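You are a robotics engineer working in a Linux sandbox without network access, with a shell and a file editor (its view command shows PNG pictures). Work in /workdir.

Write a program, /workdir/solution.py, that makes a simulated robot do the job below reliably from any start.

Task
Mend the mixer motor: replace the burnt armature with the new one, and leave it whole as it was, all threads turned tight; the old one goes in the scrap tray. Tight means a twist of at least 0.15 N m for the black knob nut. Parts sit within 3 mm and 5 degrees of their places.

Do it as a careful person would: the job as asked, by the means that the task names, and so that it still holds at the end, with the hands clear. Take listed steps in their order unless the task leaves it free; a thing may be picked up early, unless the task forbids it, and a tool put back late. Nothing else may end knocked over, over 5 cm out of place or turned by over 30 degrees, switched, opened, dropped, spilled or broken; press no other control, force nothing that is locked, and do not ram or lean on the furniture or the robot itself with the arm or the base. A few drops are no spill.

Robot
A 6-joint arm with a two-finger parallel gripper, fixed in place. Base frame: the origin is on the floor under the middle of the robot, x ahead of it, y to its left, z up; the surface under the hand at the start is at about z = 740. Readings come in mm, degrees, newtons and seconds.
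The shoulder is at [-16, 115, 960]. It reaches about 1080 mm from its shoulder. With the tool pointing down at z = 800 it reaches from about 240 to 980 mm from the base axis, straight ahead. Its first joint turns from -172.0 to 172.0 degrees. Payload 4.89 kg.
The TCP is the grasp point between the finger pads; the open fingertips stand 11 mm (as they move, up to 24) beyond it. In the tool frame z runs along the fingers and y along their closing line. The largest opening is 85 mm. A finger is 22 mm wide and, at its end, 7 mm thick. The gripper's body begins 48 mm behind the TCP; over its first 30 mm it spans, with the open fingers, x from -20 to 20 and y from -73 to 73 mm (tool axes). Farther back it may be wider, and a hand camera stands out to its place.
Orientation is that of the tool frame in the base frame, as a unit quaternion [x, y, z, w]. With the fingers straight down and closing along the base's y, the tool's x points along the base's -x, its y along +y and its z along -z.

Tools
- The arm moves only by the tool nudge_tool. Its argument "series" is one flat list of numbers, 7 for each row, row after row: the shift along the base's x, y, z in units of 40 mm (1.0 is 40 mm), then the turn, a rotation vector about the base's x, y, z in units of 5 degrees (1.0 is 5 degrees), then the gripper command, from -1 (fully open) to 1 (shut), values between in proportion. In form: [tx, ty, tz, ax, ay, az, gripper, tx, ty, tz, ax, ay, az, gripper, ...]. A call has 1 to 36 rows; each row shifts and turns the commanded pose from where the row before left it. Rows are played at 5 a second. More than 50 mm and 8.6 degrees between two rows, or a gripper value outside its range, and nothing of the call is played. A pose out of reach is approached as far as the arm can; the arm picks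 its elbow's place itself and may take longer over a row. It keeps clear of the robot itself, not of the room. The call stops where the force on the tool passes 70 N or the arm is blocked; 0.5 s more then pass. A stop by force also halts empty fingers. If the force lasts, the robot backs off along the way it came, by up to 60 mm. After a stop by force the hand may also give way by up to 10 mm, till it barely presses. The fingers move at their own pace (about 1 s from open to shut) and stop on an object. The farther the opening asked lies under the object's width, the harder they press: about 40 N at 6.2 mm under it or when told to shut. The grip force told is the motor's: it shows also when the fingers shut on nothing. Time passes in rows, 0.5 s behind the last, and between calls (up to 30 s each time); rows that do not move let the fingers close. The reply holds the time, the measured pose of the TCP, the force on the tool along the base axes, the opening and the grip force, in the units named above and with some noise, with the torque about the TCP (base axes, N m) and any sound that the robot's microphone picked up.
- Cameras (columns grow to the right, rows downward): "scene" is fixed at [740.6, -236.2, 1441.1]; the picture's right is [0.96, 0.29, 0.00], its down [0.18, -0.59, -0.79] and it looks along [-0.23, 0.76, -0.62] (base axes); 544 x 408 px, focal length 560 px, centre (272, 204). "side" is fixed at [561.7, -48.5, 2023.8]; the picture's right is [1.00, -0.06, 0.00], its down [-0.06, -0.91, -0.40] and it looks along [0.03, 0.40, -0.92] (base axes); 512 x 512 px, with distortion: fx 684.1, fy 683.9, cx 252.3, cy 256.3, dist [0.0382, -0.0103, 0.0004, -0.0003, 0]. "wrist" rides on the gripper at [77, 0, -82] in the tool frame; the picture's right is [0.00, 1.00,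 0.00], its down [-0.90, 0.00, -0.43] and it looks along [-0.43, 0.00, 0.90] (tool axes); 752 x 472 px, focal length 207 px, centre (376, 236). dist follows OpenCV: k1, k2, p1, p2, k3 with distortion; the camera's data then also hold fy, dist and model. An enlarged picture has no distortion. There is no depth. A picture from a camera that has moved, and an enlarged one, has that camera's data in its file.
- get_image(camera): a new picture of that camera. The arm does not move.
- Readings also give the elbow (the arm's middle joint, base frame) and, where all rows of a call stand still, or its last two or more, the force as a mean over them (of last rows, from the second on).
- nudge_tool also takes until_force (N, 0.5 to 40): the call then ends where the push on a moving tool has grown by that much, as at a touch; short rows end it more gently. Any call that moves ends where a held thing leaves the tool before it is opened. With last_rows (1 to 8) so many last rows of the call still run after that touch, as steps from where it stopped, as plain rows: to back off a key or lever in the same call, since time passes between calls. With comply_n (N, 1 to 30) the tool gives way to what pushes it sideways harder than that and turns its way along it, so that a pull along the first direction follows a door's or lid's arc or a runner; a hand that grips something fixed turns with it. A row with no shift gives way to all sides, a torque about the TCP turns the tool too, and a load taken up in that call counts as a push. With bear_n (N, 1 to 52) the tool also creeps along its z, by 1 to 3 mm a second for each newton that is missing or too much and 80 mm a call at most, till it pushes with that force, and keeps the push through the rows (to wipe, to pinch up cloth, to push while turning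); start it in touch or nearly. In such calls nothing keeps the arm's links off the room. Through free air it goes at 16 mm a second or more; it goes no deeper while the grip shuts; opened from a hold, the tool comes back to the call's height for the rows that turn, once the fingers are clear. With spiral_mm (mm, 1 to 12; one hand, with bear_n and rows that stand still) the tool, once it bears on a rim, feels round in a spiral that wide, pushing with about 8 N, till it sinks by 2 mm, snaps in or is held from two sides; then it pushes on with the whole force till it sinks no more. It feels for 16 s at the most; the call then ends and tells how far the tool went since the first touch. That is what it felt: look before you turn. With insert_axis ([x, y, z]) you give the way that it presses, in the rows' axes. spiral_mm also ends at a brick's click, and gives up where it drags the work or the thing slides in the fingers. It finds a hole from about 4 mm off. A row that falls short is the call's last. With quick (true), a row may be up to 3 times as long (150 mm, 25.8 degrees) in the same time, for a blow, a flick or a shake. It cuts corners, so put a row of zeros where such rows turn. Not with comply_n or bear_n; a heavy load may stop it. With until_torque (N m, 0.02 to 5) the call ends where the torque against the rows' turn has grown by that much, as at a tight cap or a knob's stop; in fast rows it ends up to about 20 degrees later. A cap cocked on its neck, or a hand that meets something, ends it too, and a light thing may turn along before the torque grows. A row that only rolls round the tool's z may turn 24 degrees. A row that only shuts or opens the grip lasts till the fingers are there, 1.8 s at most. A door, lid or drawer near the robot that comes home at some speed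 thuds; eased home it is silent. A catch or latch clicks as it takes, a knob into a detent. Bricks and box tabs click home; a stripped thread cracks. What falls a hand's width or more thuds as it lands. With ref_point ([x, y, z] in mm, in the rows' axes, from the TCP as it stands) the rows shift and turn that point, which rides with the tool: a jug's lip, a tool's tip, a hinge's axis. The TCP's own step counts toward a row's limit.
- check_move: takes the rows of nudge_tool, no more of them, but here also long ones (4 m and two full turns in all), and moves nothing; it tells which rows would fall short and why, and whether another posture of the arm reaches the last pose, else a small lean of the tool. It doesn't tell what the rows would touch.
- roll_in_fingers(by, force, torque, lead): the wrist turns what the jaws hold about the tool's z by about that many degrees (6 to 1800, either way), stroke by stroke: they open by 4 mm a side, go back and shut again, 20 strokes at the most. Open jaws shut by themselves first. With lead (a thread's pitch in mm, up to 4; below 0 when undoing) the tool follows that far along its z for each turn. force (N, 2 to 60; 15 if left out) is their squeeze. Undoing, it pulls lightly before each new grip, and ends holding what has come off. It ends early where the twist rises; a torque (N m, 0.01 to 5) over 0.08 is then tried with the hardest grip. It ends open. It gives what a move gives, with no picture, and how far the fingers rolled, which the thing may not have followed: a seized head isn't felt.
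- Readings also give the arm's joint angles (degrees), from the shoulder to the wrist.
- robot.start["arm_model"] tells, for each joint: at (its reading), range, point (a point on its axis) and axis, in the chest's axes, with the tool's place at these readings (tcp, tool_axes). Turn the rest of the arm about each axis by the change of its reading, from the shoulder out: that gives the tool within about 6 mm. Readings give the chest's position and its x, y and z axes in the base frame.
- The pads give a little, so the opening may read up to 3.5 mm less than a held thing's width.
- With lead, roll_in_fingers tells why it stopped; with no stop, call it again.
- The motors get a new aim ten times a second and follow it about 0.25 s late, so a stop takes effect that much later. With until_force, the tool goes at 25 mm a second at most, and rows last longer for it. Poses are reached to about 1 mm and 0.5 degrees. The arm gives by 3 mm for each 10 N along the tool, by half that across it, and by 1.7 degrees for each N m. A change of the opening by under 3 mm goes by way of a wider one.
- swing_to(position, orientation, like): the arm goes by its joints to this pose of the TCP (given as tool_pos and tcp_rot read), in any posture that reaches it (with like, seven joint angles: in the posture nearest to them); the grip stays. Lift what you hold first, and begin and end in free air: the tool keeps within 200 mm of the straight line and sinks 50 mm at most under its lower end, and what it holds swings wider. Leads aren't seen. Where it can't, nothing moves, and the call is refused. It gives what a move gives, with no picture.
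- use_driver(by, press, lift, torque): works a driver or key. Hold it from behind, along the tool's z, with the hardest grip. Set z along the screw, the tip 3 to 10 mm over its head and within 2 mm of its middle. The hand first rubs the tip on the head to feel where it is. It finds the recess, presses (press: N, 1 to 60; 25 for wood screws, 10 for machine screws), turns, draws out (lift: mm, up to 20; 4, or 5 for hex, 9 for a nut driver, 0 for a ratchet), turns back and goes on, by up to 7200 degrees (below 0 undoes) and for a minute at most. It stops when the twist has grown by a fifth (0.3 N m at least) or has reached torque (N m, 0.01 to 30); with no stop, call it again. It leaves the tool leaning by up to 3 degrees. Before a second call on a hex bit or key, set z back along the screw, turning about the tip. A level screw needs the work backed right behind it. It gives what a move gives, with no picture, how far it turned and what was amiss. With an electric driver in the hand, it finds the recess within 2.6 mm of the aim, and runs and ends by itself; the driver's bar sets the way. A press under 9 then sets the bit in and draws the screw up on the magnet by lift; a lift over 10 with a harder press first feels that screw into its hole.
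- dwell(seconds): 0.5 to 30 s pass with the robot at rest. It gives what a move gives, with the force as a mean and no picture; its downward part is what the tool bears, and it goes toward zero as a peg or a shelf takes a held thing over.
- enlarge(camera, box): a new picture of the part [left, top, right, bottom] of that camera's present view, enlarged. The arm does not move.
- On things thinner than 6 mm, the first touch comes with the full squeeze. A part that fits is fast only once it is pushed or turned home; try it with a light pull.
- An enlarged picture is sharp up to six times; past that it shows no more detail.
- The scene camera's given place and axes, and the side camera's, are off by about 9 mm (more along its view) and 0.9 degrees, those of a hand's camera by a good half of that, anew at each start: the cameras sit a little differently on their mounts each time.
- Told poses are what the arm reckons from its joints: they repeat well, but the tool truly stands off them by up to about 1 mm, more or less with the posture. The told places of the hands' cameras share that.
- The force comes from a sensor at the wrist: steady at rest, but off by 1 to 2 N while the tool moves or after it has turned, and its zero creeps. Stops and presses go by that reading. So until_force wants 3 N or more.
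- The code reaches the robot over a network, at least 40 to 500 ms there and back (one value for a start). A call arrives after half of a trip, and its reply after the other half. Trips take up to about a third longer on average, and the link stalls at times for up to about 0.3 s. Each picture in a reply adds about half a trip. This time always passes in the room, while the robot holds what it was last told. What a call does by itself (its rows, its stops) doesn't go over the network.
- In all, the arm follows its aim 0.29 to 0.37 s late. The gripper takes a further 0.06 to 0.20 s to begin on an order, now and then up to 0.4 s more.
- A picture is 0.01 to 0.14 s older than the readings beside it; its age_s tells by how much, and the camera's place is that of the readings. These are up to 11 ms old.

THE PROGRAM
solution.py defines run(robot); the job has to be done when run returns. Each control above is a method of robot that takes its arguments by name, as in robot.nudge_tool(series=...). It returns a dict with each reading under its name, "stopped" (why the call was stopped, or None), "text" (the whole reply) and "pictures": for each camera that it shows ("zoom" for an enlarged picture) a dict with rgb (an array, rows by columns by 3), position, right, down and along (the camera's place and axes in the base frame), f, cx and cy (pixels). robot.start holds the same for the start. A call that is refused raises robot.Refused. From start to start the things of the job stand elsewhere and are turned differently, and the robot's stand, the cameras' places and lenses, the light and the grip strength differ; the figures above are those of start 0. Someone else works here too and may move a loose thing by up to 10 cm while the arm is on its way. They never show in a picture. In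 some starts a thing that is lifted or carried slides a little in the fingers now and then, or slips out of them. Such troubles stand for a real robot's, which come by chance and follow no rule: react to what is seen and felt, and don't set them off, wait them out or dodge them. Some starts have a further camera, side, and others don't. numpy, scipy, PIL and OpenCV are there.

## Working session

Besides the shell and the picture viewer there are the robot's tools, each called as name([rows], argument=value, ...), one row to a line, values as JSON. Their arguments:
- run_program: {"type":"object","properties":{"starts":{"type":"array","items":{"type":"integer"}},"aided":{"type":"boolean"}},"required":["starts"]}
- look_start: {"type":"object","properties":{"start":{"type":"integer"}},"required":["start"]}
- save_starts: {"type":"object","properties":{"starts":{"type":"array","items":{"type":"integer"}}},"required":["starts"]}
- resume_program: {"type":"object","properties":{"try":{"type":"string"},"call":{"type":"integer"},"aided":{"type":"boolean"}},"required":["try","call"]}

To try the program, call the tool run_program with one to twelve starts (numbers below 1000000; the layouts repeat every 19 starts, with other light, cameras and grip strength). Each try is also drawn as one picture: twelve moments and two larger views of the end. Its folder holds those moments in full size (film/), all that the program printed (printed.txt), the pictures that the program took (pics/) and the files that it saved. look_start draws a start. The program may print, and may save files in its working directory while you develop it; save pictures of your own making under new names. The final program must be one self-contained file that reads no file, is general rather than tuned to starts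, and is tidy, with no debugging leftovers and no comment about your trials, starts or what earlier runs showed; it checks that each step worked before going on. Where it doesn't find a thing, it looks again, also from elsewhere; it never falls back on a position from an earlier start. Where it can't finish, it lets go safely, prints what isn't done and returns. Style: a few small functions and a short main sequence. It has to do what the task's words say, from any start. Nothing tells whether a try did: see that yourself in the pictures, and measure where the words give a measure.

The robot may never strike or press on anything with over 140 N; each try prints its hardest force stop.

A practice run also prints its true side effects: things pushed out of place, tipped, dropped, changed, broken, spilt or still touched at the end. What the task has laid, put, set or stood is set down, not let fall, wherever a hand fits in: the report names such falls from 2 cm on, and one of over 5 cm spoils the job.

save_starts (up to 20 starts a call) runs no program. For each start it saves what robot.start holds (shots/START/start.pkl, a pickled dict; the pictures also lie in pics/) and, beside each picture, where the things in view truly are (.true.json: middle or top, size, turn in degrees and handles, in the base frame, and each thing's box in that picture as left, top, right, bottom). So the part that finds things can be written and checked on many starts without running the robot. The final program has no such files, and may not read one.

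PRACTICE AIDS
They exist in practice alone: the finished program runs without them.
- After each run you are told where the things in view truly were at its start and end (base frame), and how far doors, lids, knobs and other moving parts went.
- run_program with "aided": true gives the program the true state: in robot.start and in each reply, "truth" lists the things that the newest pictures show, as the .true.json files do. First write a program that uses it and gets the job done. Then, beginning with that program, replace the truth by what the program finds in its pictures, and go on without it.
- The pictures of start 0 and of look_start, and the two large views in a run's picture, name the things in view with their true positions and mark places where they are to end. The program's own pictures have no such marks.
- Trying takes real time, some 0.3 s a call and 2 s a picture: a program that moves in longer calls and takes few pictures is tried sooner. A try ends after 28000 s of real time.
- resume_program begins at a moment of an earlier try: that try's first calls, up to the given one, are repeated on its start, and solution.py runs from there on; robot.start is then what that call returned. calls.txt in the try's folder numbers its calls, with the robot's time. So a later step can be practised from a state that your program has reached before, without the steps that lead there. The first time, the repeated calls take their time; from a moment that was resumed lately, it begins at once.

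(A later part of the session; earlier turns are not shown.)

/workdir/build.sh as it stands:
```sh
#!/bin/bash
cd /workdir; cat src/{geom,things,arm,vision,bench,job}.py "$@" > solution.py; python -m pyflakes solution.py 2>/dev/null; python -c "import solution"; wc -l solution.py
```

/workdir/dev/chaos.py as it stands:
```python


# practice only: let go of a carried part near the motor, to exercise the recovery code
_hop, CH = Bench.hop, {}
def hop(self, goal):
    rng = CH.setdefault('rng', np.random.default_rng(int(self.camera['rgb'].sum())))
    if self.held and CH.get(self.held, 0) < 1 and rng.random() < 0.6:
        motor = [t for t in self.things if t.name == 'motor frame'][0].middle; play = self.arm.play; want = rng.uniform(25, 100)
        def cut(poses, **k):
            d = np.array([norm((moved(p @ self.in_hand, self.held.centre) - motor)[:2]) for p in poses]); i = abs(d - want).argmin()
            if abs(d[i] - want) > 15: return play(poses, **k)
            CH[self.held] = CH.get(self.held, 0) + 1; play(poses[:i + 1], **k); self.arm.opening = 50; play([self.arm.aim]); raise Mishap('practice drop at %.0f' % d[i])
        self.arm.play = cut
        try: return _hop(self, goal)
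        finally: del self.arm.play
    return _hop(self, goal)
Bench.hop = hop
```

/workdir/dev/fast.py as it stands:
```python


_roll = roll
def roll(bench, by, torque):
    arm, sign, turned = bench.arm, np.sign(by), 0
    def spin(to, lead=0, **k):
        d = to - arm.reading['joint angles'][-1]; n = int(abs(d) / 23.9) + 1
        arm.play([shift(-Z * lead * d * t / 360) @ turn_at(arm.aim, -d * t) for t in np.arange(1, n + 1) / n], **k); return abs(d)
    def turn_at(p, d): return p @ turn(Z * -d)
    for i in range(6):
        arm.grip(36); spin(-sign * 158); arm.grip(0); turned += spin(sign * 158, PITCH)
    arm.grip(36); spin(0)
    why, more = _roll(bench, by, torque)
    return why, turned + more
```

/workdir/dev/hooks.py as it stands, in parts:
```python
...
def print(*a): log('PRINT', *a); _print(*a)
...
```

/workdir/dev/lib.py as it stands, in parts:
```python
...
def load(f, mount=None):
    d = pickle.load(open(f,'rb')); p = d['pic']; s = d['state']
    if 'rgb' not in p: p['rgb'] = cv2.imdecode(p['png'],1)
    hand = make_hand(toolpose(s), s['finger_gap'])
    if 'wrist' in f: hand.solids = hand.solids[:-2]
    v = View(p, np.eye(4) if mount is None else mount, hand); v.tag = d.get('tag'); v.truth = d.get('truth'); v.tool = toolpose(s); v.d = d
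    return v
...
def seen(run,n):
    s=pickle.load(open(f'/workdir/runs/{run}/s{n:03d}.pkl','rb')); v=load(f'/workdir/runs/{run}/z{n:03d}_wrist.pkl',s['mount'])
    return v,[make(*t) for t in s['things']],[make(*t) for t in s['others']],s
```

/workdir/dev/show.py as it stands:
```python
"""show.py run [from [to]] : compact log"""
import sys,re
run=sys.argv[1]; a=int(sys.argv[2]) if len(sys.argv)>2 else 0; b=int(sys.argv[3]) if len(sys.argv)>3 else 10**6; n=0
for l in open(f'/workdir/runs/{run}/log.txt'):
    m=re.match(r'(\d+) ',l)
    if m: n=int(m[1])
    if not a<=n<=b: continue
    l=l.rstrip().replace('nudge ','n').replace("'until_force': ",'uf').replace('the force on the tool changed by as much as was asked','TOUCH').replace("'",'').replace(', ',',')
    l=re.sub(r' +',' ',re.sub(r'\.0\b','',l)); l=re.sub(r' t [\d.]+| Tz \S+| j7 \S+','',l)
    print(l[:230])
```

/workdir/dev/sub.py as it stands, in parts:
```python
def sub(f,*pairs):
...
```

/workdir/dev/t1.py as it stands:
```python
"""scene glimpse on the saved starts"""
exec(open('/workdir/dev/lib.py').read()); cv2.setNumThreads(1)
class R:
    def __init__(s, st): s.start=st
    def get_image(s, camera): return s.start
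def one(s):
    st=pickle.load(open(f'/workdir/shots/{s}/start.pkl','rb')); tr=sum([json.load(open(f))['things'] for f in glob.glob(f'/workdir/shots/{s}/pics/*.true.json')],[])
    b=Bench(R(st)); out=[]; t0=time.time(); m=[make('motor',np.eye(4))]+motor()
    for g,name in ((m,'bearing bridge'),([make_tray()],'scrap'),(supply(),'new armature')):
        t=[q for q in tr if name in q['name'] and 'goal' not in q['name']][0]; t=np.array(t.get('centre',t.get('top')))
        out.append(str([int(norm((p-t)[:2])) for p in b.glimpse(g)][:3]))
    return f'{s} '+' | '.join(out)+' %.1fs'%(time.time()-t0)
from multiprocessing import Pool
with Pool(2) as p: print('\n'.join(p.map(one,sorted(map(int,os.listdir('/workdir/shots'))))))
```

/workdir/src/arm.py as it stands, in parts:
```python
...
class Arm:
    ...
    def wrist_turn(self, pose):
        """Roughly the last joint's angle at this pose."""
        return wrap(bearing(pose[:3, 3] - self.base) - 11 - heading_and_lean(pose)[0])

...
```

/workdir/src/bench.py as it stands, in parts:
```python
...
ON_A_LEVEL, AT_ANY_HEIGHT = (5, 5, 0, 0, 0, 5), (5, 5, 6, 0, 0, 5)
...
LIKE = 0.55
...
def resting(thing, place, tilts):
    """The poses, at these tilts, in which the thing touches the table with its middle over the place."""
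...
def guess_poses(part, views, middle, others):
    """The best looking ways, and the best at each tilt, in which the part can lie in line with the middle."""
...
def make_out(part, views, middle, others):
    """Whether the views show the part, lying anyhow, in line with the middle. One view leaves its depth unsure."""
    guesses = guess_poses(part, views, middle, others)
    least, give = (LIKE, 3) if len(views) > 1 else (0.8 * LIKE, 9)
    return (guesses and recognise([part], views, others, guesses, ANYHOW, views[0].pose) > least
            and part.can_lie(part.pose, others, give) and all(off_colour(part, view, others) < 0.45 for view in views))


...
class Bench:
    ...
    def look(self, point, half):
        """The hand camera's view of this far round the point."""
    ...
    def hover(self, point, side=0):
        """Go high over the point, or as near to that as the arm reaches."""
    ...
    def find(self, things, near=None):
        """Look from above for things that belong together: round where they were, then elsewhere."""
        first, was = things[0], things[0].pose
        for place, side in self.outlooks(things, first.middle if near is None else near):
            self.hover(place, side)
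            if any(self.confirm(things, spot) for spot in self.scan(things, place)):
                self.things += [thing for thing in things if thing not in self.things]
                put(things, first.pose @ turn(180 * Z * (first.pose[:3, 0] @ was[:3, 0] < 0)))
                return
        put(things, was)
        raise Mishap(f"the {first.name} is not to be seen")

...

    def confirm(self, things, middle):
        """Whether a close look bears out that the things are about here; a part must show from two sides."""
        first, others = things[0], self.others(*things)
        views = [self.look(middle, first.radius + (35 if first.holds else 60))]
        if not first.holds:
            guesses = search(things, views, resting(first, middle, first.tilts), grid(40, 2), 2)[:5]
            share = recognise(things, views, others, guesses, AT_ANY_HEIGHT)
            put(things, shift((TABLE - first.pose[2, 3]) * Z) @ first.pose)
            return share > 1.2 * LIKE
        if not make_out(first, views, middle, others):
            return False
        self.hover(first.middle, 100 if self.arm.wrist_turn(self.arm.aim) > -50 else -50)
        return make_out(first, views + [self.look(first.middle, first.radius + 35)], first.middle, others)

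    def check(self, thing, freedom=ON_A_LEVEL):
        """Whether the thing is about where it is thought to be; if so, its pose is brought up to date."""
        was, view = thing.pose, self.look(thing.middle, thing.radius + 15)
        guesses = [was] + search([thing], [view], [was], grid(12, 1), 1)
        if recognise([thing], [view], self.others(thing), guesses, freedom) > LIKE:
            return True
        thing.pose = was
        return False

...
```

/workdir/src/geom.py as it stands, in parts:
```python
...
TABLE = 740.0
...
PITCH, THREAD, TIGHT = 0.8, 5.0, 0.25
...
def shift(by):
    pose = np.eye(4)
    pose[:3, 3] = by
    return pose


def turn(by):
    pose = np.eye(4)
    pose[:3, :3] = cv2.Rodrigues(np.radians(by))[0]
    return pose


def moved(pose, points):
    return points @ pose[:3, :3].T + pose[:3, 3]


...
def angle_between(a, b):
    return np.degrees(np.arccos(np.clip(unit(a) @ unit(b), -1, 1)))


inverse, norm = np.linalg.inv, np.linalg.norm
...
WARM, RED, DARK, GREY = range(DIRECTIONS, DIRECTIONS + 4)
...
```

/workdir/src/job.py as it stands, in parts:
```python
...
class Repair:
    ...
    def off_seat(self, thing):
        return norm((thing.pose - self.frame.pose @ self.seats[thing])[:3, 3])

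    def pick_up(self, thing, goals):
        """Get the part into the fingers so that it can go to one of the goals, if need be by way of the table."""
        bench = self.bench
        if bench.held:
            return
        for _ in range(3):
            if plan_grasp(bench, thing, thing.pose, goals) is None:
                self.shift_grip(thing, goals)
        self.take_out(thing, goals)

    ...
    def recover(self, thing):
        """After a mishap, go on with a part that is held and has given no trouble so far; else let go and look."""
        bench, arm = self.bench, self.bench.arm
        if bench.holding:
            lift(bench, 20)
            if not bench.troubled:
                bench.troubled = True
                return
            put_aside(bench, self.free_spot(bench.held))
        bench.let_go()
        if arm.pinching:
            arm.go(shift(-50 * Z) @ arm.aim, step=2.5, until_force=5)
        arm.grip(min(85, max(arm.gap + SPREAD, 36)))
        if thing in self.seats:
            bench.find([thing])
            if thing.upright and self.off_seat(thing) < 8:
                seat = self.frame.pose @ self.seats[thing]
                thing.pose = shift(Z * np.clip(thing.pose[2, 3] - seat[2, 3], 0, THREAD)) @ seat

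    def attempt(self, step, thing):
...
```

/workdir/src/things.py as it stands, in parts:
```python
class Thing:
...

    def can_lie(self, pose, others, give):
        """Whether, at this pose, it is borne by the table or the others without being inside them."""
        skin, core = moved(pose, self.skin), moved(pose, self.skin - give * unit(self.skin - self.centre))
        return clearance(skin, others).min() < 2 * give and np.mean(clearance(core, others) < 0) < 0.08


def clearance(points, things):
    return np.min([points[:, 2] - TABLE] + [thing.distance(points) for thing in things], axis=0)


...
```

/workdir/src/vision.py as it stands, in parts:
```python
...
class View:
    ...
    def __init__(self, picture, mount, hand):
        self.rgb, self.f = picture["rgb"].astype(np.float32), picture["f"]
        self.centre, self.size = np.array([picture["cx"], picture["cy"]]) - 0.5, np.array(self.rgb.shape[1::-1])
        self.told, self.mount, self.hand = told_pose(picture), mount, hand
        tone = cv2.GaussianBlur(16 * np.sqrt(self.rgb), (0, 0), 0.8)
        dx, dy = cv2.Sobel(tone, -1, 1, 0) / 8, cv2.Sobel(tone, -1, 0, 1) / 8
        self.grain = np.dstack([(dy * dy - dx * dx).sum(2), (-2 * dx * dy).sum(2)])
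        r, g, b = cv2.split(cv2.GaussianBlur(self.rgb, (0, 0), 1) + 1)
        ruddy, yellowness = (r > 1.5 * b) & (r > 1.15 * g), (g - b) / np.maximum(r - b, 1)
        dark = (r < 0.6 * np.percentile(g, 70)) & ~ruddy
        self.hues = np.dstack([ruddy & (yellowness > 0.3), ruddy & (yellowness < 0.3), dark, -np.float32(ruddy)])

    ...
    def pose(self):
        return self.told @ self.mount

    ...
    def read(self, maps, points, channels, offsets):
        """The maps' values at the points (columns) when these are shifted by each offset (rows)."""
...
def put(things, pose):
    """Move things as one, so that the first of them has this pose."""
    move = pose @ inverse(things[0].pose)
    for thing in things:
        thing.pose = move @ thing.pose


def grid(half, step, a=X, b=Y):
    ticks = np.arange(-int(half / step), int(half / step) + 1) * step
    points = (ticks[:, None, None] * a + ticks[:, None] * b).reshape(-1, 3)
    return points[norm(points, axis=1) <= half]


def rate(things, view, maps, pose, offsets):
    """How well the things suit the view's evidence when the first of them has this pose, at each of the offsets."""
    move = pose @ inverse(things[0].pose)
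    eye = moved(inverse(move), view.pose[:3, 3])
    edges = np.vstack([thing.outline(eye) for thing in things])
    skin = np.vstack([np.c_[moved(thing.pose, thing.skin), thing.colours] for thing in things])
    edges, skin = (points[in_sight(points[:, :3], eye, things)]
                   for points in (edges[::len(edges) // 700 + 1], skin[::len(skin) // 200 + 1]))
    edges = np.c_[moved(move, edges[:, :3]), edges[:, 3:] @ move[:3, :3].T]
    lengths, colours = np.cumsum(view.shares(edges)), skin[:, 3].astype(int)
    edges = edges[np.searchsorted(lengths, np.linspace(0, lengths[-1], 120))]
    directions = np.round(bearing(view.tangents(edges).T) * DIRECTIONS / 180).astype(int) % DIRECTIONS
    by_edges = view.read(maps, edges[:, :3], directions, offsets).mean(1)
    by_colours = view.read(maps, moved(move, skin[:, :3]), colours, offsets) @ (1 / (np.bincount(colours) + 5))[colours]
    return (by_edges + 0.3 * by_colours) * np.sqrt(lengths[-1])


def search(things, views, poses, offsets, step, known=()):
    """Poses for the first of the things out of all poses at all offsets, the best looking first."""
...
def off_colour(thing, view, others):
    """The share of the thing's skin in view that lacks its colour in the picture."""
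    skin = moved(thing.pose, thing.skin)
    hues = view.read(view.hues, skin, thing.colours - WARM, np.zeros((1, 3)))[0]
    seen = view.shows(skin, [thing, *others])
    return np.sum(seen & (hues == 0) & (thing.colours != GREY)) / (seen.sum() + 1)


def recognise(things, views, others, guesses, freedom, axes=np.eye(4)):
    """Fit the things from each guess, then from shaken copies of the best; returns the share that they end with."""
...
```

View /tmp/b.png

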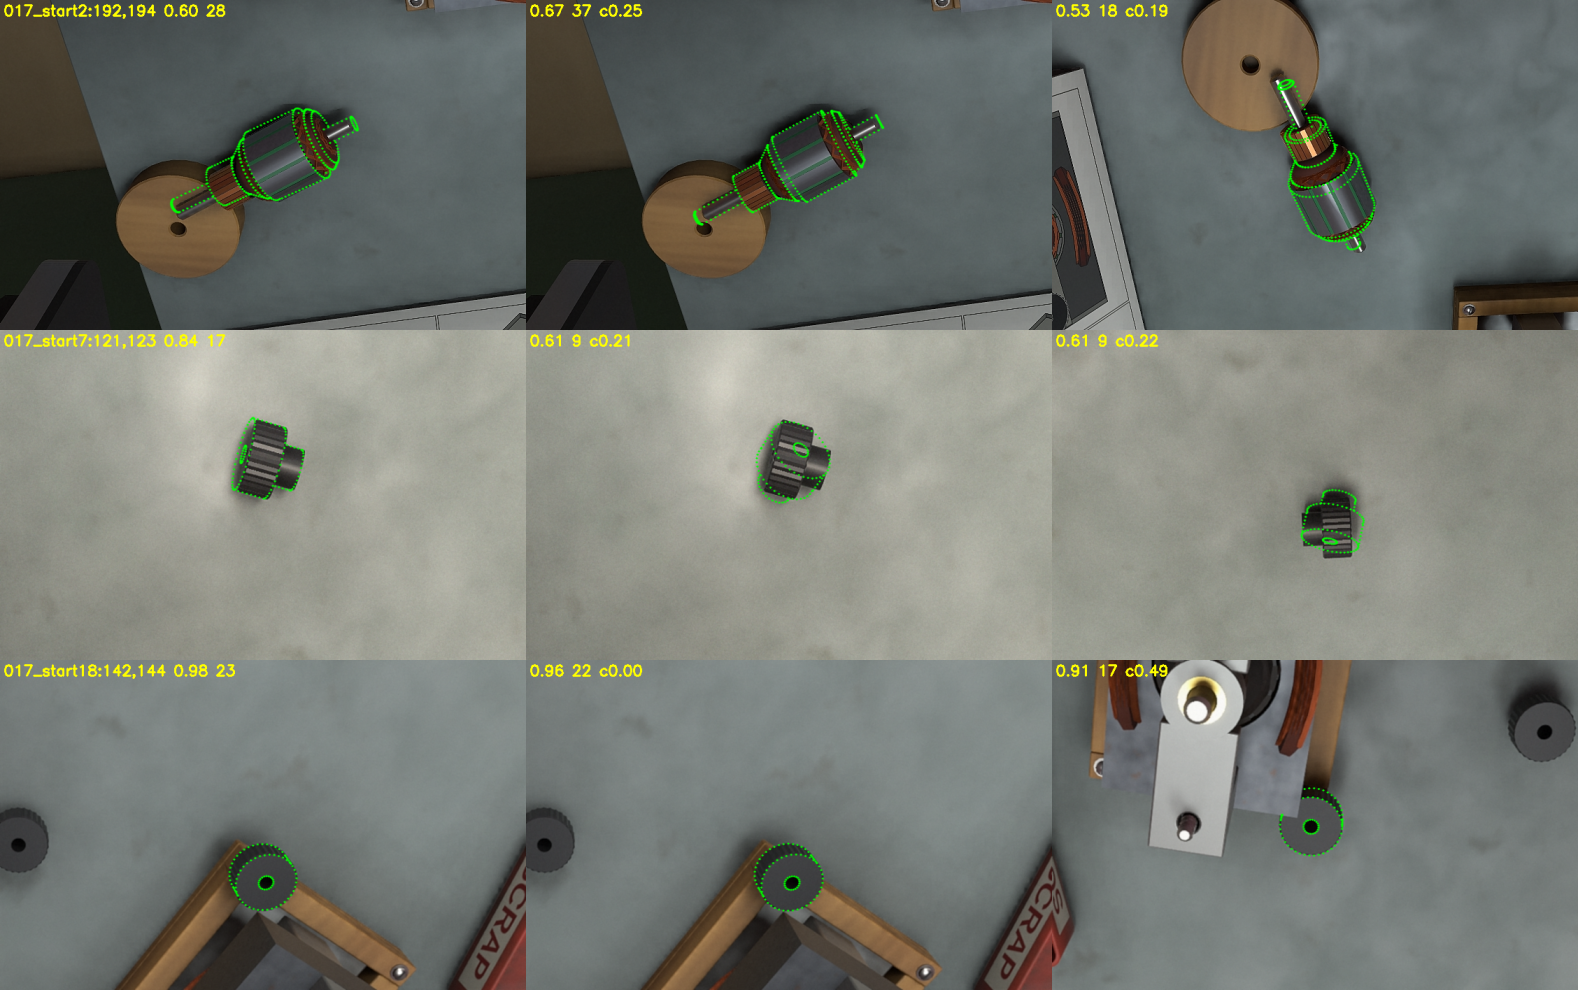

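```bash
cd /workdir && cat > /tmp/e10.py <<'EOF'
exec(open('/workdir/dev/sub.py').read())
sub('src/vision.py',("dark = (r < 0.6 * np.percentile(g, 70)) & ~ruddy","dark = np.clip(4 - 5 * g / np.percentile(np.maximum(r, g), 70), 0, 1) * ~ruddy"),
("np.sum(seen & (hues == 0) & (thing.colours != GREY)) / (seen.sum() + 1)","np.sum(1 - hues[seen & (thing.colours != GREY)]) / (seen.sum() + 1)"))
sub('src/bench.py',("""    guesses = guess_poses(part, views, middle, others)
    least, give = (LIKE, 3) if len(views) > 1 else (0.8 * LIKE, 9)
    return (guesses and recognise(""","""    guesses = guess_poses(part, views, middle, others) + [part.pose] * (len(views) - 1)
    if not guesses:
        return False
    swayed = [pose @ shift(part.centre) @ turn(by) @ shift(-part.centre) for pose in guesses for by in ball(6, 4)]
    guesses += search([part], views, swayed, ball(7.5, 1.5), 1.2)[:8]
    least, give = (LIKE, 3) if len(views) > 1 else (0.8 * LIKE, 9)
    return (recognise("""))
sub('src/vision.py',("def rate(",'''def ball(half, step):
    points = np.vstack([grid(half, step) + height * Z for height in np.unique(grid(half, step))])
    return points[norm(points, axis=1) <= half]


def rate('''))
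EOF
python /tmp/e10.py; ./build.sh dev/spy.py dev/hooks.py dev/fast.py; export OMP_NUM_THREADS=1 OPENBLAS_NUM_THREADS=1; (python dev/t15.py 016 > /tmp/t15.txt; python dev/t1.py > /tmp/t1.txt); grep "^\*\*" /tmp/t15.txt; grep " T[0-9]" /tmp/t15.txt | awk '{print $(NF-5),$(NF-4),$(NF-2),$(NF-1),$NF}' | sort | tr '\n' ';'; sed -E 's/\[([0-9]+)[^]]*\]/\1/g' /tmp/t1.txt | tr '\n' ';'
```

```text
1220 solution.py
**17/0:[274] new a -- | 1 l0.60 c0.42 lie0 9s
**17/18:[142, 144] knob  -- | 1 l0.99 c0.00 lie1 | 1 l0.88 c0.19 lie1 8s
**17/18:[240, 242] beari T90 | 0 l0.83 c0.03 lie0 e5.5 dt-0 6s
**17/18:[268, 270] beari T90 | 0 l0.87 c0.12 lie0 e6.0 dt6 5s
**17/2:[192, 194] new a T87 | 0 l0.92 c0.20 lie0 e1.2 dt1 7s
**17/9:[64] knob  -- | 1 l0.69 c0.09 lie0 3s
l0.67 c0.14 e0.3 dt-0 15s;l0.68 c0.13 e0.4 dt-0 16s;l0.69 c0.12 e0.2 dt-0 14s;l0.70 c0.09 e0.6 dt-0 15s;l0.76 c0.06 e1.0 dt1 17s;l0.77 c0.16 e0.9 dt0 7s;l0.77 c0.18 e0.7 dt0 21s;l0.78 c0.18 e1.2 dt0 25s;l0.80 c0.05 e0.7 dt-0 25s;l0.81 c0.09 e0.4 dt-0 22s;l0.81 c0.18 e0.6 dt-1 22s;l0.81 c0.21 e1.0 dt-0 21s;l0.82 c0.03 e1.1 dt0 21s;l0.83 c0.03 e5.5 dt-0 6s;l0.83 c0.18 e3.1 dt-0 9s;l0.83 c0.23 e1.2 dt-0 22s;l0.84 c0.06 e0.8 dt-1 9s;l0.84 c0.15 e1.4 dt0 21s;l0.84 c0.17 e0.7 dt-1 22s;l0.84 c0.19 e1.1 dt0 24s;l0.84 c0.23 e0.7 dt0 22s;l0.84 c0.33 e0.9 dt-0 23s;l0.86 c0.00 e0.3 dt-1 7s;l0.86 c0.06 e1.0 dt-2 7s;l0.86 c0.17 e0.9 dt-1 24s;l0.87 c0.00 e1.7 dt0 15s;l0.87 c0.12 e6.0 dt6 5s;l0.88 c0.00 e0.9 dt0 16s;l0.88 c0.24 e1.5 dt-0 20s;l0.89 c0.01 e0.1 dt0 7s;l0.89 c0.05 e1.0 dt0 24s;l0.90 c0.07 e0.7 dt0 7s;l0.92 c0.01 e0.5 dt-0 7s;l0.92 c0.20 e1.2 dt1 7s;l0.93 c0.00 e1.3 dt0 17s;l0.93 c0.13 e1.0 dt2 7s;l0.94 c0.09 e0.7 dt3 7s;l0.97 c0.01 e1.0 dt3 9s;0 33 | 47 | 40 2.6s;1 11 | 11 | 9 2.0s;2 14 | 21 | 19 2.0s;3 30 | 35 | 30 2.3s;4 10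 | 8 | 8 3.2s;5 12 | 15 | 10 3.3s;6 14 | 9 | 4 2.8s;7 17 | 17 | 19 2.9s;8 7 | 12 | 21 2.0s;9 20 | 22 | 30 2.0s;10 22 | 32 | 39 2.9s;11 4 | 10 | 11 2.1s;12 9 | 7 | 12 2.5s;13 15 | 10 | 7 1.9s;14 10 | 10 | 7 2.0s;15 17 | 20 | 25 2.2s;16 20 | 17 | 29 1.9s;17 4 | 12 | 14 2.5s;18 18 | 17 | 11 2.9s;
```

```bash
cd /workdir && cat > dev/moves.py <<'EOF'
"""when did the tray / stand move?"""
import pickle,glob,sys,numpy as np,re
for run in sorted(glob.glob('/workdir/runs/0*')):
    if run.split('/')[-1][:3]<sys.argv[1]: continue
    last={}
    for f in sorted(glob.glob(run+'/z*.pkl')):
        n=int(re.findall(r'z(\d+)',f)[0]); tr=pickle.load(open(f,'rb'))['truth'] or []
        for q in tr:
            if q['name'] in ('scrap tray','armature stand','mixer motor frame'):
                c=np.array(q['centre']); p=last.get(q['name'])
                if p and np.linalg.norm(c-p[1])>8: print(run[-12:],q['name'],p[0],'->',n,c-p[1],round(q['yaw']-p[2]))
                last[q['name']]=(n,c,q['yaw'])
EOF
python dev/moves.py 010 | grep -v "7_start14"; grep -n -B1 "practice drop" runs/017_start{0,2}/log.txt | grep -v PRINT | cut -c1-50
```

```text
/016_start24 armature stand 166 -> 170 [52. -1.  0.] -6
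s/017_start0 scrap tray 225 -> 230 [-18.  47.   0.] -20
/017_start18 scrap tray 358 -> 363 [ 2. 12.  0.] 1
s/017_start2 armature stand 185 -> 190 [41. -6.  0.] 11
runs/017_start0/log.txt-69-58 nudge 1  t 149.0 [50
--
runs/017_start0/log.txt-128-107 nudge 1  t 281.2 [
--
runs/017_start0/log.txt-256-202 nudge 1  t 486.5 [
--
runs/017_start0/log.txt-293-227 nudge 1  t 553.0 [
--
runs/017_start0/log.txt-354-270 nudge 1  t 669.7 [
--
runs/017_start2/log.txt-141-120 nudge 1  t 296.6 [
--
runs/017_start2/log.txt-174-140 nudge 1  t 354.3 [
--
runs/017_start2/log.txt-239-187 nudge 1  t 469.3 [
--
runs/017_start2/log.txt-450-363 nudge 1  t 864.3 [
```

```bash
cd /workdir && python dev/show.py 016_start24 158 170 | cut -c1-170; python dev/show.py 017_start2 183 189 | cut -c1-150; ls runs/016_start24/film; python - <<'EOF'
import pickle
for r,ns in (('016_start24',(159,166,170,171)),('017_start2',(185,190,192))):
  for n in ns:
    print(r,n,[(q['name'],q['centre'],q['tilt']) for q in pickle.load(open(f'/workdir/runs/{r}/z{n:03d}_wrist.pkl','rb'))['truth'] if 'stand' in q['name'] or 'new' in q['name']])
EOF
```

```text
158 n17 [749.2,490.4,894.1] h30 l0.6 F [0.1,-2.1,4.2] gap 70.4 0
159 pic wrist
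 SEE 159 new armature 0.84 [745. 486. 803.] tilt 0 err [-0.1 0.1 0. ] t0
160 n1 [744.9,484.6,884.4] h29 l0.5 F [0.3,-3.2,4.2] gap 37.1 0.1
161 n1 [745.1,485.9,884.3] h30 l0.1 F [0,-3.2,3.8] gap 37.1 0
162 n10 {uf6} [744.9,485.8,840] h30 l0.1 F [0.2,0.8,0.4] gap 37.1 0.1
163 n1 [745,485.8,839.8] h30 l0.1 F [0.6,0.4,0.5] gap 37.1 0
164 n1 [745,485.8,839.8] h30 l0.1 F [0.5,0.2,0.5] gap 22.7 27.6
165 n4 {uf15} [744.1,485.6,857.6] h30 l0.1 F [-1.5,-0.4,-4.7] gap 22.7 27.8
166 pic wrist
 SEE 166 new armature 0.85 [744. 485. 822.] tilt 0.7 err [ 0.5 -0.6 0.6] t1 slide [ 0. -1.1 -0.8] [-0.7 -0.4 -0. ]
167 n18 [627.2,472.7,902.7] h11 l0.2 F [-0.9,-1.5,2.4] gap 0 21.6 stopped in row 10: the held thing left the tool
PRINT Trouble in mount the new armature: stopped in row 10: the held thing left the tool; the commanded pose is now the measured one
168 n1 [628.2,472.7,901.6] h11 l0.1 F [-0.8,-0.4,0.8] gap 36 0
169 n10 [589.9,439.2,1038.8] h40 l0.1 F [-0.3,0.3,-0.7] gap 84.8 0
170 pic wrist
 SEE 170 new armature 0.34 [593. 436. 889.] tilt 35.9 err [-23.5 -25.1 129.8] t90
 CONFIRM False [628. 472. 867.] [593. 436. 889.] tilt 35.9 err [-23.5 -25.1 129.8] t90
183 n1 [726.8,390.9,839.2] h18 l0.3 F [0.1,0,0.7] gap 22.8 30.9
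184 n4 {uf15} [726.6,390.8,858] h18 l0.3 F [-0.3,-0.8,-4.9] gap 22.8 30.7
185 pic wrist
 SEE 185 new armature 0.84 [726. 391. 822.] tilt 0.4 err [-0.1 0.8 -0. ] t0 slide [ 0.4 0.1 -0.3] [ 0.1 -0.4 0.4]
186 n10 [598,406.6,953.3] h-1 l0 F [-0.2,0.9,-4.7] gap 22.8 30.4
187 n1 [598,406.6,953.2] h-1 l0 F [0.4,0.5,-0.5] gap 50.4 0.1 [heard: thud]
PRINT Trouble in mount the new armature: practice drop at 95
188 n1 [598,406.6,953.3] h-1 l0 F [0.3,0.9,-0.3] gap 64.4 0
189 n8 [556.6,376.3,1041.1] h37 l0.4 F [0.7,-0.9,0.5] gap 85.2 0.1
00_0s.png
01_21s.png
02_57s.png
03_90s.png
04_131s.png
05_210s.png
06_282s.png
07_397s.png
08_570s.png
09_745s.png
10_852s.png
11_964s.png
016_start24 159 [('new armature', [745.0, 486.0, 803.0], 0), ('armature stand', [745.0, 487.0, 749.0], 0)]
016_start24 166 [('new armature', [744.0, 486.0, 821.0], 1), ('armature stand', [745.0, 487.0, 749.0], 0)]
016_start24 170 [('new armature', [617.0, 461.0, 759.0], 90), ('armature stand', [797.0, 486.0, 749.0], 0)]
016_start24 171 [('new armature', [617.0, 461.0, 759.0], 90), ('armature stand', [797.0, 486.0, 749.0], 0)]
017_start2 185 [('new armature', [726.0, 390.0, 822.0], 0), ('armature stand', [726.0, 390.0, 749.0], 0)]
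017_start2 190 [('new armature', [702.0, 401.0, 761.0], 87), ('armature stand', [767.0, 384.0, 749.0], 0)]
017_start2 192 [('new armature', [702.0, 401.0, 761.0], 87), ('armature stand', [767.0, 384.0, 749.0], 0)]
```

```bash
cd /workdir && cat > /tmp/e11.py <<'EOF'
exec(open('/workdir/dev/sub.py').read())
sub('src/things.py',(("    def can_lie(","def clearance("),'''    def has_room(self, pose, others, give):
        """Whether, at this pose, it is neither deeper in the table than the give nor largely inside the others."""
        core = moved(pose, 0.75 * self.skin + 0.25 * self.centre)
        return moved(pose, self.skin)[:, 2].min() > TABLE - give and np.mean(clearance(core, others) < 0) < 0.35


'''))
sub('src/bench.py',("can_lie","has_room"),
("""        first, was = things[0], things[0].pose
        for place, side""","""        first = things[0]
        for place, side"""),
("""                put(things, first.pose @ turn(180 * Z * (first.pose[:3, 0] @ was[:3, 0] < 0)))
                return
        put(things, was)
""","""                return
"""),
(("    def confirm(","    def check("),'''    def confirm(self, things, middle):
        """Whether a close look bears out that the things are about here; a part must show from two sides."""
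        first, was, others = things[0], things[0].pose, self.others(*things)
        views = [self.look(middle, first.radius + (35 if first.holds else 60))]
        if not first.holds:
            guesses = search(things, views, resting(first, middle, first.tilts), grid(55, 2), 2)[:5]
            seen = recognise(things, views, others, guesses, AT_ANY_HEIGHT) > 1.2 * LIKE
            put(things, shift((TABLE - first.pose[2, 3]) * Z) @ first.pose)
        elif seen := make_out(first, views, middle, others):
            self.hover(first.middle, 100 if self.arm.wrist_turn(self.arm.aim) > -50 else -50)
            seen = make_out(first, views + [self.look(first.middle, first.radius + 35)], first.middle, others)
        put(things, first.pose @ turn(180 * Z * (first.pose[:3, 0] @ was[:3, 0] < 0)) if seen else was)
        return seen

'''),("(LIKE, 3) if len(views) > 1 else (0.8 * LIKE, 9)","(LIKE, 4) if len(views) > 1 else (0.8 * LIKE, 15)"))
sub('src/job.py',("""        if thing in self.seats:
            bench.find([thing])
            if thing.upright and self.off_seat(thing) < 8:
                seat = self.frame.pose @ self.seats[thing]
                thing.pose = shift(Z * np.clip(thing.pose[2, 3] - seat[2, 3], 0, THREAD)) @ seat
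""","""        if thing in self.seats:
            self.locate(thing)
"""),
("    def pick_up(",'''    def locate(self, thing):
        """Find a part anew, and what it may have knocked aside. On its seat, it is lined up by that."""
        self.bench.find([thing])
        seat = self.frame.pose @ self.seats[thing]
        if angle_between(Z, thing.pose[:3, 2]) < 8 and norm((thing.pose - seat)[:2, 3]) < 4 and self.off_seat(thing) < 8:
            thing.pose = shift(Z * np.clip((thing.pose - seat)[2, 3], 0, THREAD)) @ seat
        for loose in (self.tray, self.stand):
            if norm(loose.middle - thing.middle) < 180:
                self.bench.confirm([loose], loose.middle)

    def pick_up('''))
sub('dev/t15.py',("can_lie","has_room"))
EOF
python /tmp/e11.py; ./build.sh dev/spy.py dev/hooks.py dev/fast.py dev/chaos.py; export OMP_NUM_THREADS=1 OPENBLAS_NUM_THREADS=1; python dev/t15.py 016 > /tmp/t15.txt; grep "^\*\*\|--" /tmp/t15.txt
```

```text
1242 solution.py
  17/0:[114, 116] knob  -- | 1 l0.90 c0.21 lie1 | 0 l0.46 c0.14 lie0 8s
  17/0:[138, 140] knob  -- | 1 l0.52 c0.06 lie1 | 0 l0.47 c0.62 lie0 9s
**17/0:[274] new a -- | 1 l0.53 c0.18 lie1 8s
  17/14:[63, 65] knob  -- | 1 l0.57 c0.39 lie1 | 0 l0.00 c0.00 lie1 9s
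  17/18:[67, 69] knob  -- | 1 l0.56 c0.01 lie1 | 0 l0.54 c0.03 lie0 8s
  17/18:[139, 141] knob  -- | 1 l0.86 c0.09 lie1 | 0 l0.45 c0.16 lie0 7s
**17/18:[142, 144] knob  -- | 1 l0.98 c0.00 lie1 | 1 l0.88 c0.19 lie1 7s
**17/18:[238] beari -- | 1 l0.47 c0.15 lie1 6s
  17/2:[366, 368] knob  -- | 1 l0.66 c0.24 lie1 | 0 l0.00 c0.00 lie1 8s
  17/7:[118, 120] knob  -- | 1 l0.96 c0.02 lie1 | 0 l0.45 c0.70 lie1 7s
  17/7:[198, 200] knob  -- | 1 l0.84 c0.03 lie1 | 0 l0.13 c0.47 lie1 7s
  17/7:[202, 204] knob  -- | 1 l0.84 c0.09 lie1 | 0 l0.00 c0.73 lie1 6s
  17/7:[205, 207] knob  -- | 1 l0.64 c0.01 lie1 | 0 l0.00 c0.02 lie1 8s
  17/7:[219, 221] knob  -- | 1 l0.93 c0.09 lie1 | 0 l0.62 c0.05 lie0 7s
  17/7:[302, 304] knob  -- | 1 l0.50 c0.16 lie1 | 0 l0.41 c0.28 lie1 10s
**17/9:[64] knob  -- | 1 l0.57 c0.26 lie1 3s
```

```bash
cd /workdir && grep " T[0-9]" /tmp/t15.txt | sed -E 's/.*T[0-9]+ \| 1 (l[0-9.]+).*/\1/' | sort | head -4 | tr '\n' ' '; sed -i 's/(LIKE, 4) if len(views) > 1 else (0.8 \* LIKE, 15)/(1.15 * LIKE, 4) if len(views) > 1 else (0.9 * LIKE, 15)/' src/bench.py; ./build.sh dev/spy.py dev/hooks.py dev/fast.py dev/chaos.py
```

```text
l0.51 l0.52 l0.72 l0.76 1242 solution.py
```

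run_program(starts=[1,3,5,7,11,14], aided=true)

```text
start 1: the program ran to its end; ended at 1136 s after 418 calls; force stops 0; side effects: none; picture: runs/018_start1/film.png
truly, at the start (base frame, mm): new armature middle [646.0, 436.0, 803.0], turned -42.0 degrees; bearing bridge middle [468.0, 454.0, 837.0], turned -45.0 degrees; black knob nut middle [440.0, 482.0, 858.0], turned -45.0 degrees; black knob nut middle [496.0, 426.0, 858.0], turned -45.0 degrees; burnt armature middle [468.0, 454.0, 807.0], turned -45.0 degrees; mixer scrap top [491.0, 644.0, 744.0], turned 44.0 degrees
truly, at the end (base frame, mm): new armature middle [467.0, 455.0, 807.0], turned -90.0 degrees; bearing bridge middle [467.0, 454.0, 837.0], turned -45.0 degrees; black knob nut middle [439.0, 482.0, 858.0], turned 159.0 degrees; black knob nut middle [496.0, 426.0, 858.0], turned -137.0 degrees; burnt armature middle [529.0, 700.0, 763.0], turned -124.0 degrees; mixer scrap top [522.0, 701.0, 744.0], turned 59.0 degrees; mixer motor frame middle [467.0, 454.0, 802.0], turned -45.0 degrees; armature stand middle [624.0, 438.0, 749.0], turned -42.0 degrees; scrap tray middle [522.0, 701.0, 755.0], turned 59.0 degrees; canopy middle [312.0, 744.0, 774.0], turned -45.0 degrees; lock nut middle [227.0, 673.0, 747.0], turned -45.0 degrees
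Trouble in 'park the knob nut': practice drop at 84
Trouble in 'scrap the burnt armature': practice drop at 87
Trouble in 'scrap the burnt armature': the fingers met something on their way down
Trouble in 'scrap the burnt armature': the fingers met something on their way down
Trouble in 'scrap the burnt armature': the fingers met something on their way down
Trouble in 'mount the new armature': practice drop at 49

start 3: the program ran to its end; ended at 5044 s after 1498 calls; force stops 0; side effects: mixer nut on the floor; picture: runs/018_start3/film.png
truly, at the start (base frame, mm): new armature middle [785.0, 433.0, 803.0], turned -49.0 degrees; bearing bridge middle [539.0, 383.0, 837.0], turned -45.0 degrees; black knob nut middle [511.0, 412.0, 858.0], turned -45.0 degrees; black knob nut middle [567.0, 355.0, 858.0], turned -45.0 degrees; burnt armature middle [539.0, 383.0, 807.0], turned -45.0 degrees; mixer scrap top [667.0, 515.0, 744.0], turned 133.0 degrees; mixer motor frame middle [539.0, 383.0, 802.0], turned -45.0 degrees; lock nut middle [298.0, 602.0, 747.0], turned -45.0 degrees; thumb nut middle [257.0, 643.0, 752.0], turned -45.0 degrees
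truly, at the end (base frame, mm): new armature middle [785.0, 433.0, 803.0], turned -49.0 degrees; bearing bridge middle [539.0, 383.0, 837.0], turned -45.0 degrees; black knob nut middle [511.0, 412.0, 858.0], turned -45.0 degrees; black knob nut middle [663.0, -360.0, 12.0], turned 32.0 degrees; burnt armature middle [539.0, 383.0, 807.0], turned -45.0 degrees; mixer scrap top [667.0, 515.0, 744.0], turned 133.0 degrees; mixer motor frame middle [539.0, 383.0, 802.0], turned -45.0 degrees; scrap tray middle [667.0, 515.0, 755.0], turned 133.0 degrees; armature stand middle [785.0, 433.0, 749.0], turned -49.0 degrees; canopy middle [383.0, 673.0, 774.0], turned -45.0 degrees; lock nut middle [298.0, 602.0, 747.0], turned -45.0 degrees
Trouble in 'park the knob nut': practice drop at 36
Trouble in 'park the knob nut': the knob nut is not to be seen
Trouble in 'park the knob nut': the knob nut is not to be seen
Trouble in 'park the knob nut': the knob nut is not to be seen
Trouble in 'park the knob nut': the knob nut is not to be seen
Trouble in 'park the knob nut': the knob nut is not to be seen
Trouble in 'park the knob nut': the knob nut is not to be seen
Trouble in 'park the knob nut': the knob nut is not to be seen
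Trouble in 'park the knob nut': the knob nut is not to be seen
Trouble in 'park the knob nut': the knob nut is not to be seen
Not done: park the knob nut
Not done: park the knob nut
Not done: park the bearing bridge
Not done: scrap the burnt armature
Not done: mount the new armature
Not done: mount the bearing bridge
Not done: mount the knob nut
Not done: mount the knob nut

start 5: the program ran to its end; ended at 1182 s after 425 calls; force stops 0; side effects: none; picture: runs/018_start5/film.png
truly, at the start (base frame, mm): new armature middle [744.0, 487.0, 803.0], turned -52.0 degrees; bearing bridge middle [468.0, 454.0, 837.0], turned -45.0 degrees; black knob nut middle [440.0, 482.0, 858.0], turned -45.0 degrees; black knob nut middle [496.0, 426.0, 858.0], turned -45.0 degrees; burnt armature middle [468.0, 454.0, 807.0], turned -45.0 degrees; mixer scrap top [565.0, 569.0, 744.0], turned 8.0 degrees
truly, at the end (base frame, mm): new armature middle [468.0, 454.0, 807.0], turned -98.0 degrees; bearing bridge middle [469.0, 453.0, 837.0], turned 135.0 degrees; black knob nut middle [439.0, 482.0, 858.0], turned 171.0 degrees; black knob nut middle [496.0, 425.0, 858.0], turned 132.0 degrees; burnt armature middle [573.0, 562.0, 763.0], turned 5.0 degrees; mixer scrap top [565.0, 569.0, 744.0], turned 8.0 degrees; mixer motor frame middle [468.0, 454.0, 802.0], turned -45.0 degrees; scrap tray middle [565.0, 569.0, 755.0], turned 8.0 degrees; armature stand middle [744.0, 487.0, 749.0], turned -52.0 degrees; canopy middle [312.0, 744.0, 774.0], turned -45.0 degrees; lock nut middle [227.0, 673.0, 747.0], turned -45.0 degrees
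Trouble in 'park the knob nut': practice drop at 60
Trouble in 'park the knob nut': practice drop at 95
Trouble in 'park the bearing bridge': practice drop at 34
Trouble in 'mount the knob nut': the knob nut is no longer where it was
Trouble in 'mount the knob nut': the knob nut is no longer where it was

start 7: the program ran to its end; ended at 1352 s after 522 calls; force stops 0; side effects: mixer new was dropped, not set down; mixer burnt was dropped, not set down; mixer bridge was dropped, not set down; picture: runs/018_start7/film.png
truly, at the start (base frame, mm): new armature middle [823.0, 426.0, 803.0], turned -44.0 degrees; bearing bridge middle [574.0, 419.0, 837.0], turned -45.0 degrees; black knob nut middle [546.0, 447.0, 858.0], turned -45.0 degrees; black knob nut middle [602.0, 390.0, 858.0], turned -45.0 degrees; burnt armature middle [574.0, 419.0, 807.0], turned -45.0 degrees; mixer scrap top [651.0, 551.0, 744.0], turned 80.0 degrees
truly, at the end (base frame, mm): new armature middle [573.0, 419.0, 807.0], turned 61.0 degrees; bearing bridge middle [573.0, 419.0, 837.0], turned -45.0 degrees; black knob nut middle [545.0, 447.0, 858.0], turned -128.0 degrees; black knob nut middle [602.0, 390.0, 858.0], turned -21.0 degrees; burnt armature middle [669.0, 579.0, 763.0], turned -97.0 degrees; mixer scrap top [664.0, 579.0, 744.0], turned 85.0 degrees; mixer motor frame middle [574.0, 419.0, 802.0], turned -45.0 degrees; scrap tray middle [664.0, 579.0, 755.0], turned 85.0 degrees; armature stand middle [823.0, 426.0, 749.0], turned -44.0 degrees; canopy middle [419.0, 709.0, 774.0], turned -45.0 degrees; lock nut middle [334.0, 638.0, 747.0], turned -45.0 degrees
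Trouble in 'park the knob nut': practice drop at 97
Trouble in 'park the bearing bridge': stopped in row 16: the held thing left the tool; the commanded pose is now the measured one
Trouble in 'scrap the burnt armature': practice drop at 63
Trouble in 'mount the new armature': practice drop at 53
Trouble in 'mount the bearing bridge': practice drop at 96
Trouble in 'mount the knob nut': practice drop at 66

start 11: the program ran to its end; ended at 6940 s after 1951 calls; force stops 0; side effects: mixer nut on the floor; picture: runs/018_start11/film.png
truly, at the start (base frame, mm): new armature middle [787.0, 470.0, 803.0], turned -31.0 degrees; bearing bridge middle [539.0, 454.0, 837.0], turned -45.0 degrees; black knob nut middle [511.0, 482.0, 858.0], turned -45.0 degrees; black knob nut middle [567.0, 426.0, 858.0], turned -45.0 degrees; burnt armature middle [539.0, 454.0, 807.0], turned -45.0 degrees; mixer scrap top [612.0, 600.0, 744.0], turned -87.0 degrees; thumb nut middle [257.0, 714.0, 752.0], turned -45.0 degrees; lock nut middle [298.0, 673.0, 747.0], turned -45.0 degrees; thumb nut middle [218.0, 754.0, 752.0], turned -45.0 degrees; thumb nut middle [178.0, 793.0, 752.0], turned -45.0 degrees; canopy middle [383.0, 744.0, 774.0], turned -45.0 degrees
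truly, at the end (base frame, mm): new armature middle [538.0, 454.0, 807.0], turned -150.0 degrees; bearing bridge middle [538.0, 455.0, 837.0], turned -46.0 degrees; black knob nut middle [479.0, 109.0, 12.0], turned -70.0 degrees; black knob nut middle [567.0, 426.0, 858.0], turned 165.0 degrees; burnt armature middle [619.0, 605.0, 763.0], turned -88.0 degrees; mixer scrap top [612.0, 613.0, 744.0], turned -90.0 degrees; mixer motor frame middle [539.0, 454.0, 802.0], turned -45.0 degrees; scrap tray middle [612.0, 613.0, 755.0], turned -90.0 degrees; armature stand middle [787.0, 470.0, 749.0], turned -31.0 degrees; canopy middle [383.0, 744.0, 774.0], turned -45.0 degrees; lock nut middle [298.0, 673.0, 747.0], turned -45.0 degrees
Trouble in 'park the bearing bridge': practice drop at 87
Trouble in 'scrap the burnt armature': practice drop at 20
Trouble in 'mount the new armature': practice drop at 36
Trouble in 'mount the new armature': the fingers met something on their way down
Trouble in 'mount the new armature': the fingers met something on their way down
Trouble in 'mount the knob nut': practice drop at 92
Trouble in 'mount the knob nut': practice drop at 47
Trouble in 'mount the knob nut': the knob nut is not to be seen
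Trouble in 'mount the knob nut': the knob nut is not to be seen
Trouble in 'mount the knob nut': the knob nut is not to be seen
Trouble in 'mount the knob nut': the knob nut is not to be seen
Trouble in 'mount the knob nut': the knob nut is not to be seen
Trouble in 'mount the knob nut': the knob nut is not to be seen
Trouble in 'mount the knob nut': the knob nut is not to be seen
Trouble in 'mount the knob nut': the knob nut is not to be seen
Trouble in 'mount the knob nut': the knob nut is not to be seen
Not done: mount the knob nut

start 14: the program ran to its end; ended at 1321 s after 539 calls; force stops 0; side effects: none; picture: runs/018_start14/film.png
truly, at the start (base frame, mm): new armature middle [749.0, 356.0, 803.0], turned -53.0 degrees; bearing bridge middle [574.0, 348.0, 837.0], turned -45.0 degrees; black knob nut middle [546.0, 376.0, 858.0], turned -45.0 degrees; black knob nut middle [602.0, 320.0, 858.0], turned -45.0 degrees; burnt armature middle [574.0, 348.0, 807.0], turned -45.0 degrees; mixer scrap top [560.0, 551.0, 744.0], turned -39.0 degrees; mixer motor frame middle [574.0, 348.0, 802.0], turned -45.0 degrees
truly, at the end (base frame, mm): new armature middle [574.0, 348.0, 807.0], turned -171.0 degrees; bearing bridge middle [574.0, 348.0, 837.0], turned -45.0 degrees; black knob nut middle [545.0, 376.0, 858.0], turned -130.0 degrees; black knob nut middle [602.0, 320.0, 858.0], turned -133.0 degrees; burnt armature middle [358.0, 376.0, 763.0], turned -50.0 degrees; mixer scrap top [363.0, 377.0, 744.0], turned -48.0 degrees; mixer motor frame middle [574.0, 348.0, 802.0], turned -45.0 degrees; scrap tray middle [363.0, 377.0, 755.0], turned -48.0 degrees; armature stand middle [749.0, 356.0, 749.0], turned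 -53.0 degrees; canopy middle [419.0, 638.0, 774.0], turned -45.0 degrees; lock nut middle [334.0, 567.0, 747.0], turned -45.0 degrees
Trouble in 'park the knob nut': practice drop at 36
Trouble in 'scrap the burnt armature': practice drop at 94
Trouble in 'scrap the burnt armature': the tray is no longer where it was
Trouble in 'mount the new armature': practice drop at 79
Trouble in 'mount the knob nut': the knob nut is no longer where it was
Trouble in 'mount the knob nut': practice drop at 52
Trouble in 'mount the knob nut': the knob nut has slipped out
```

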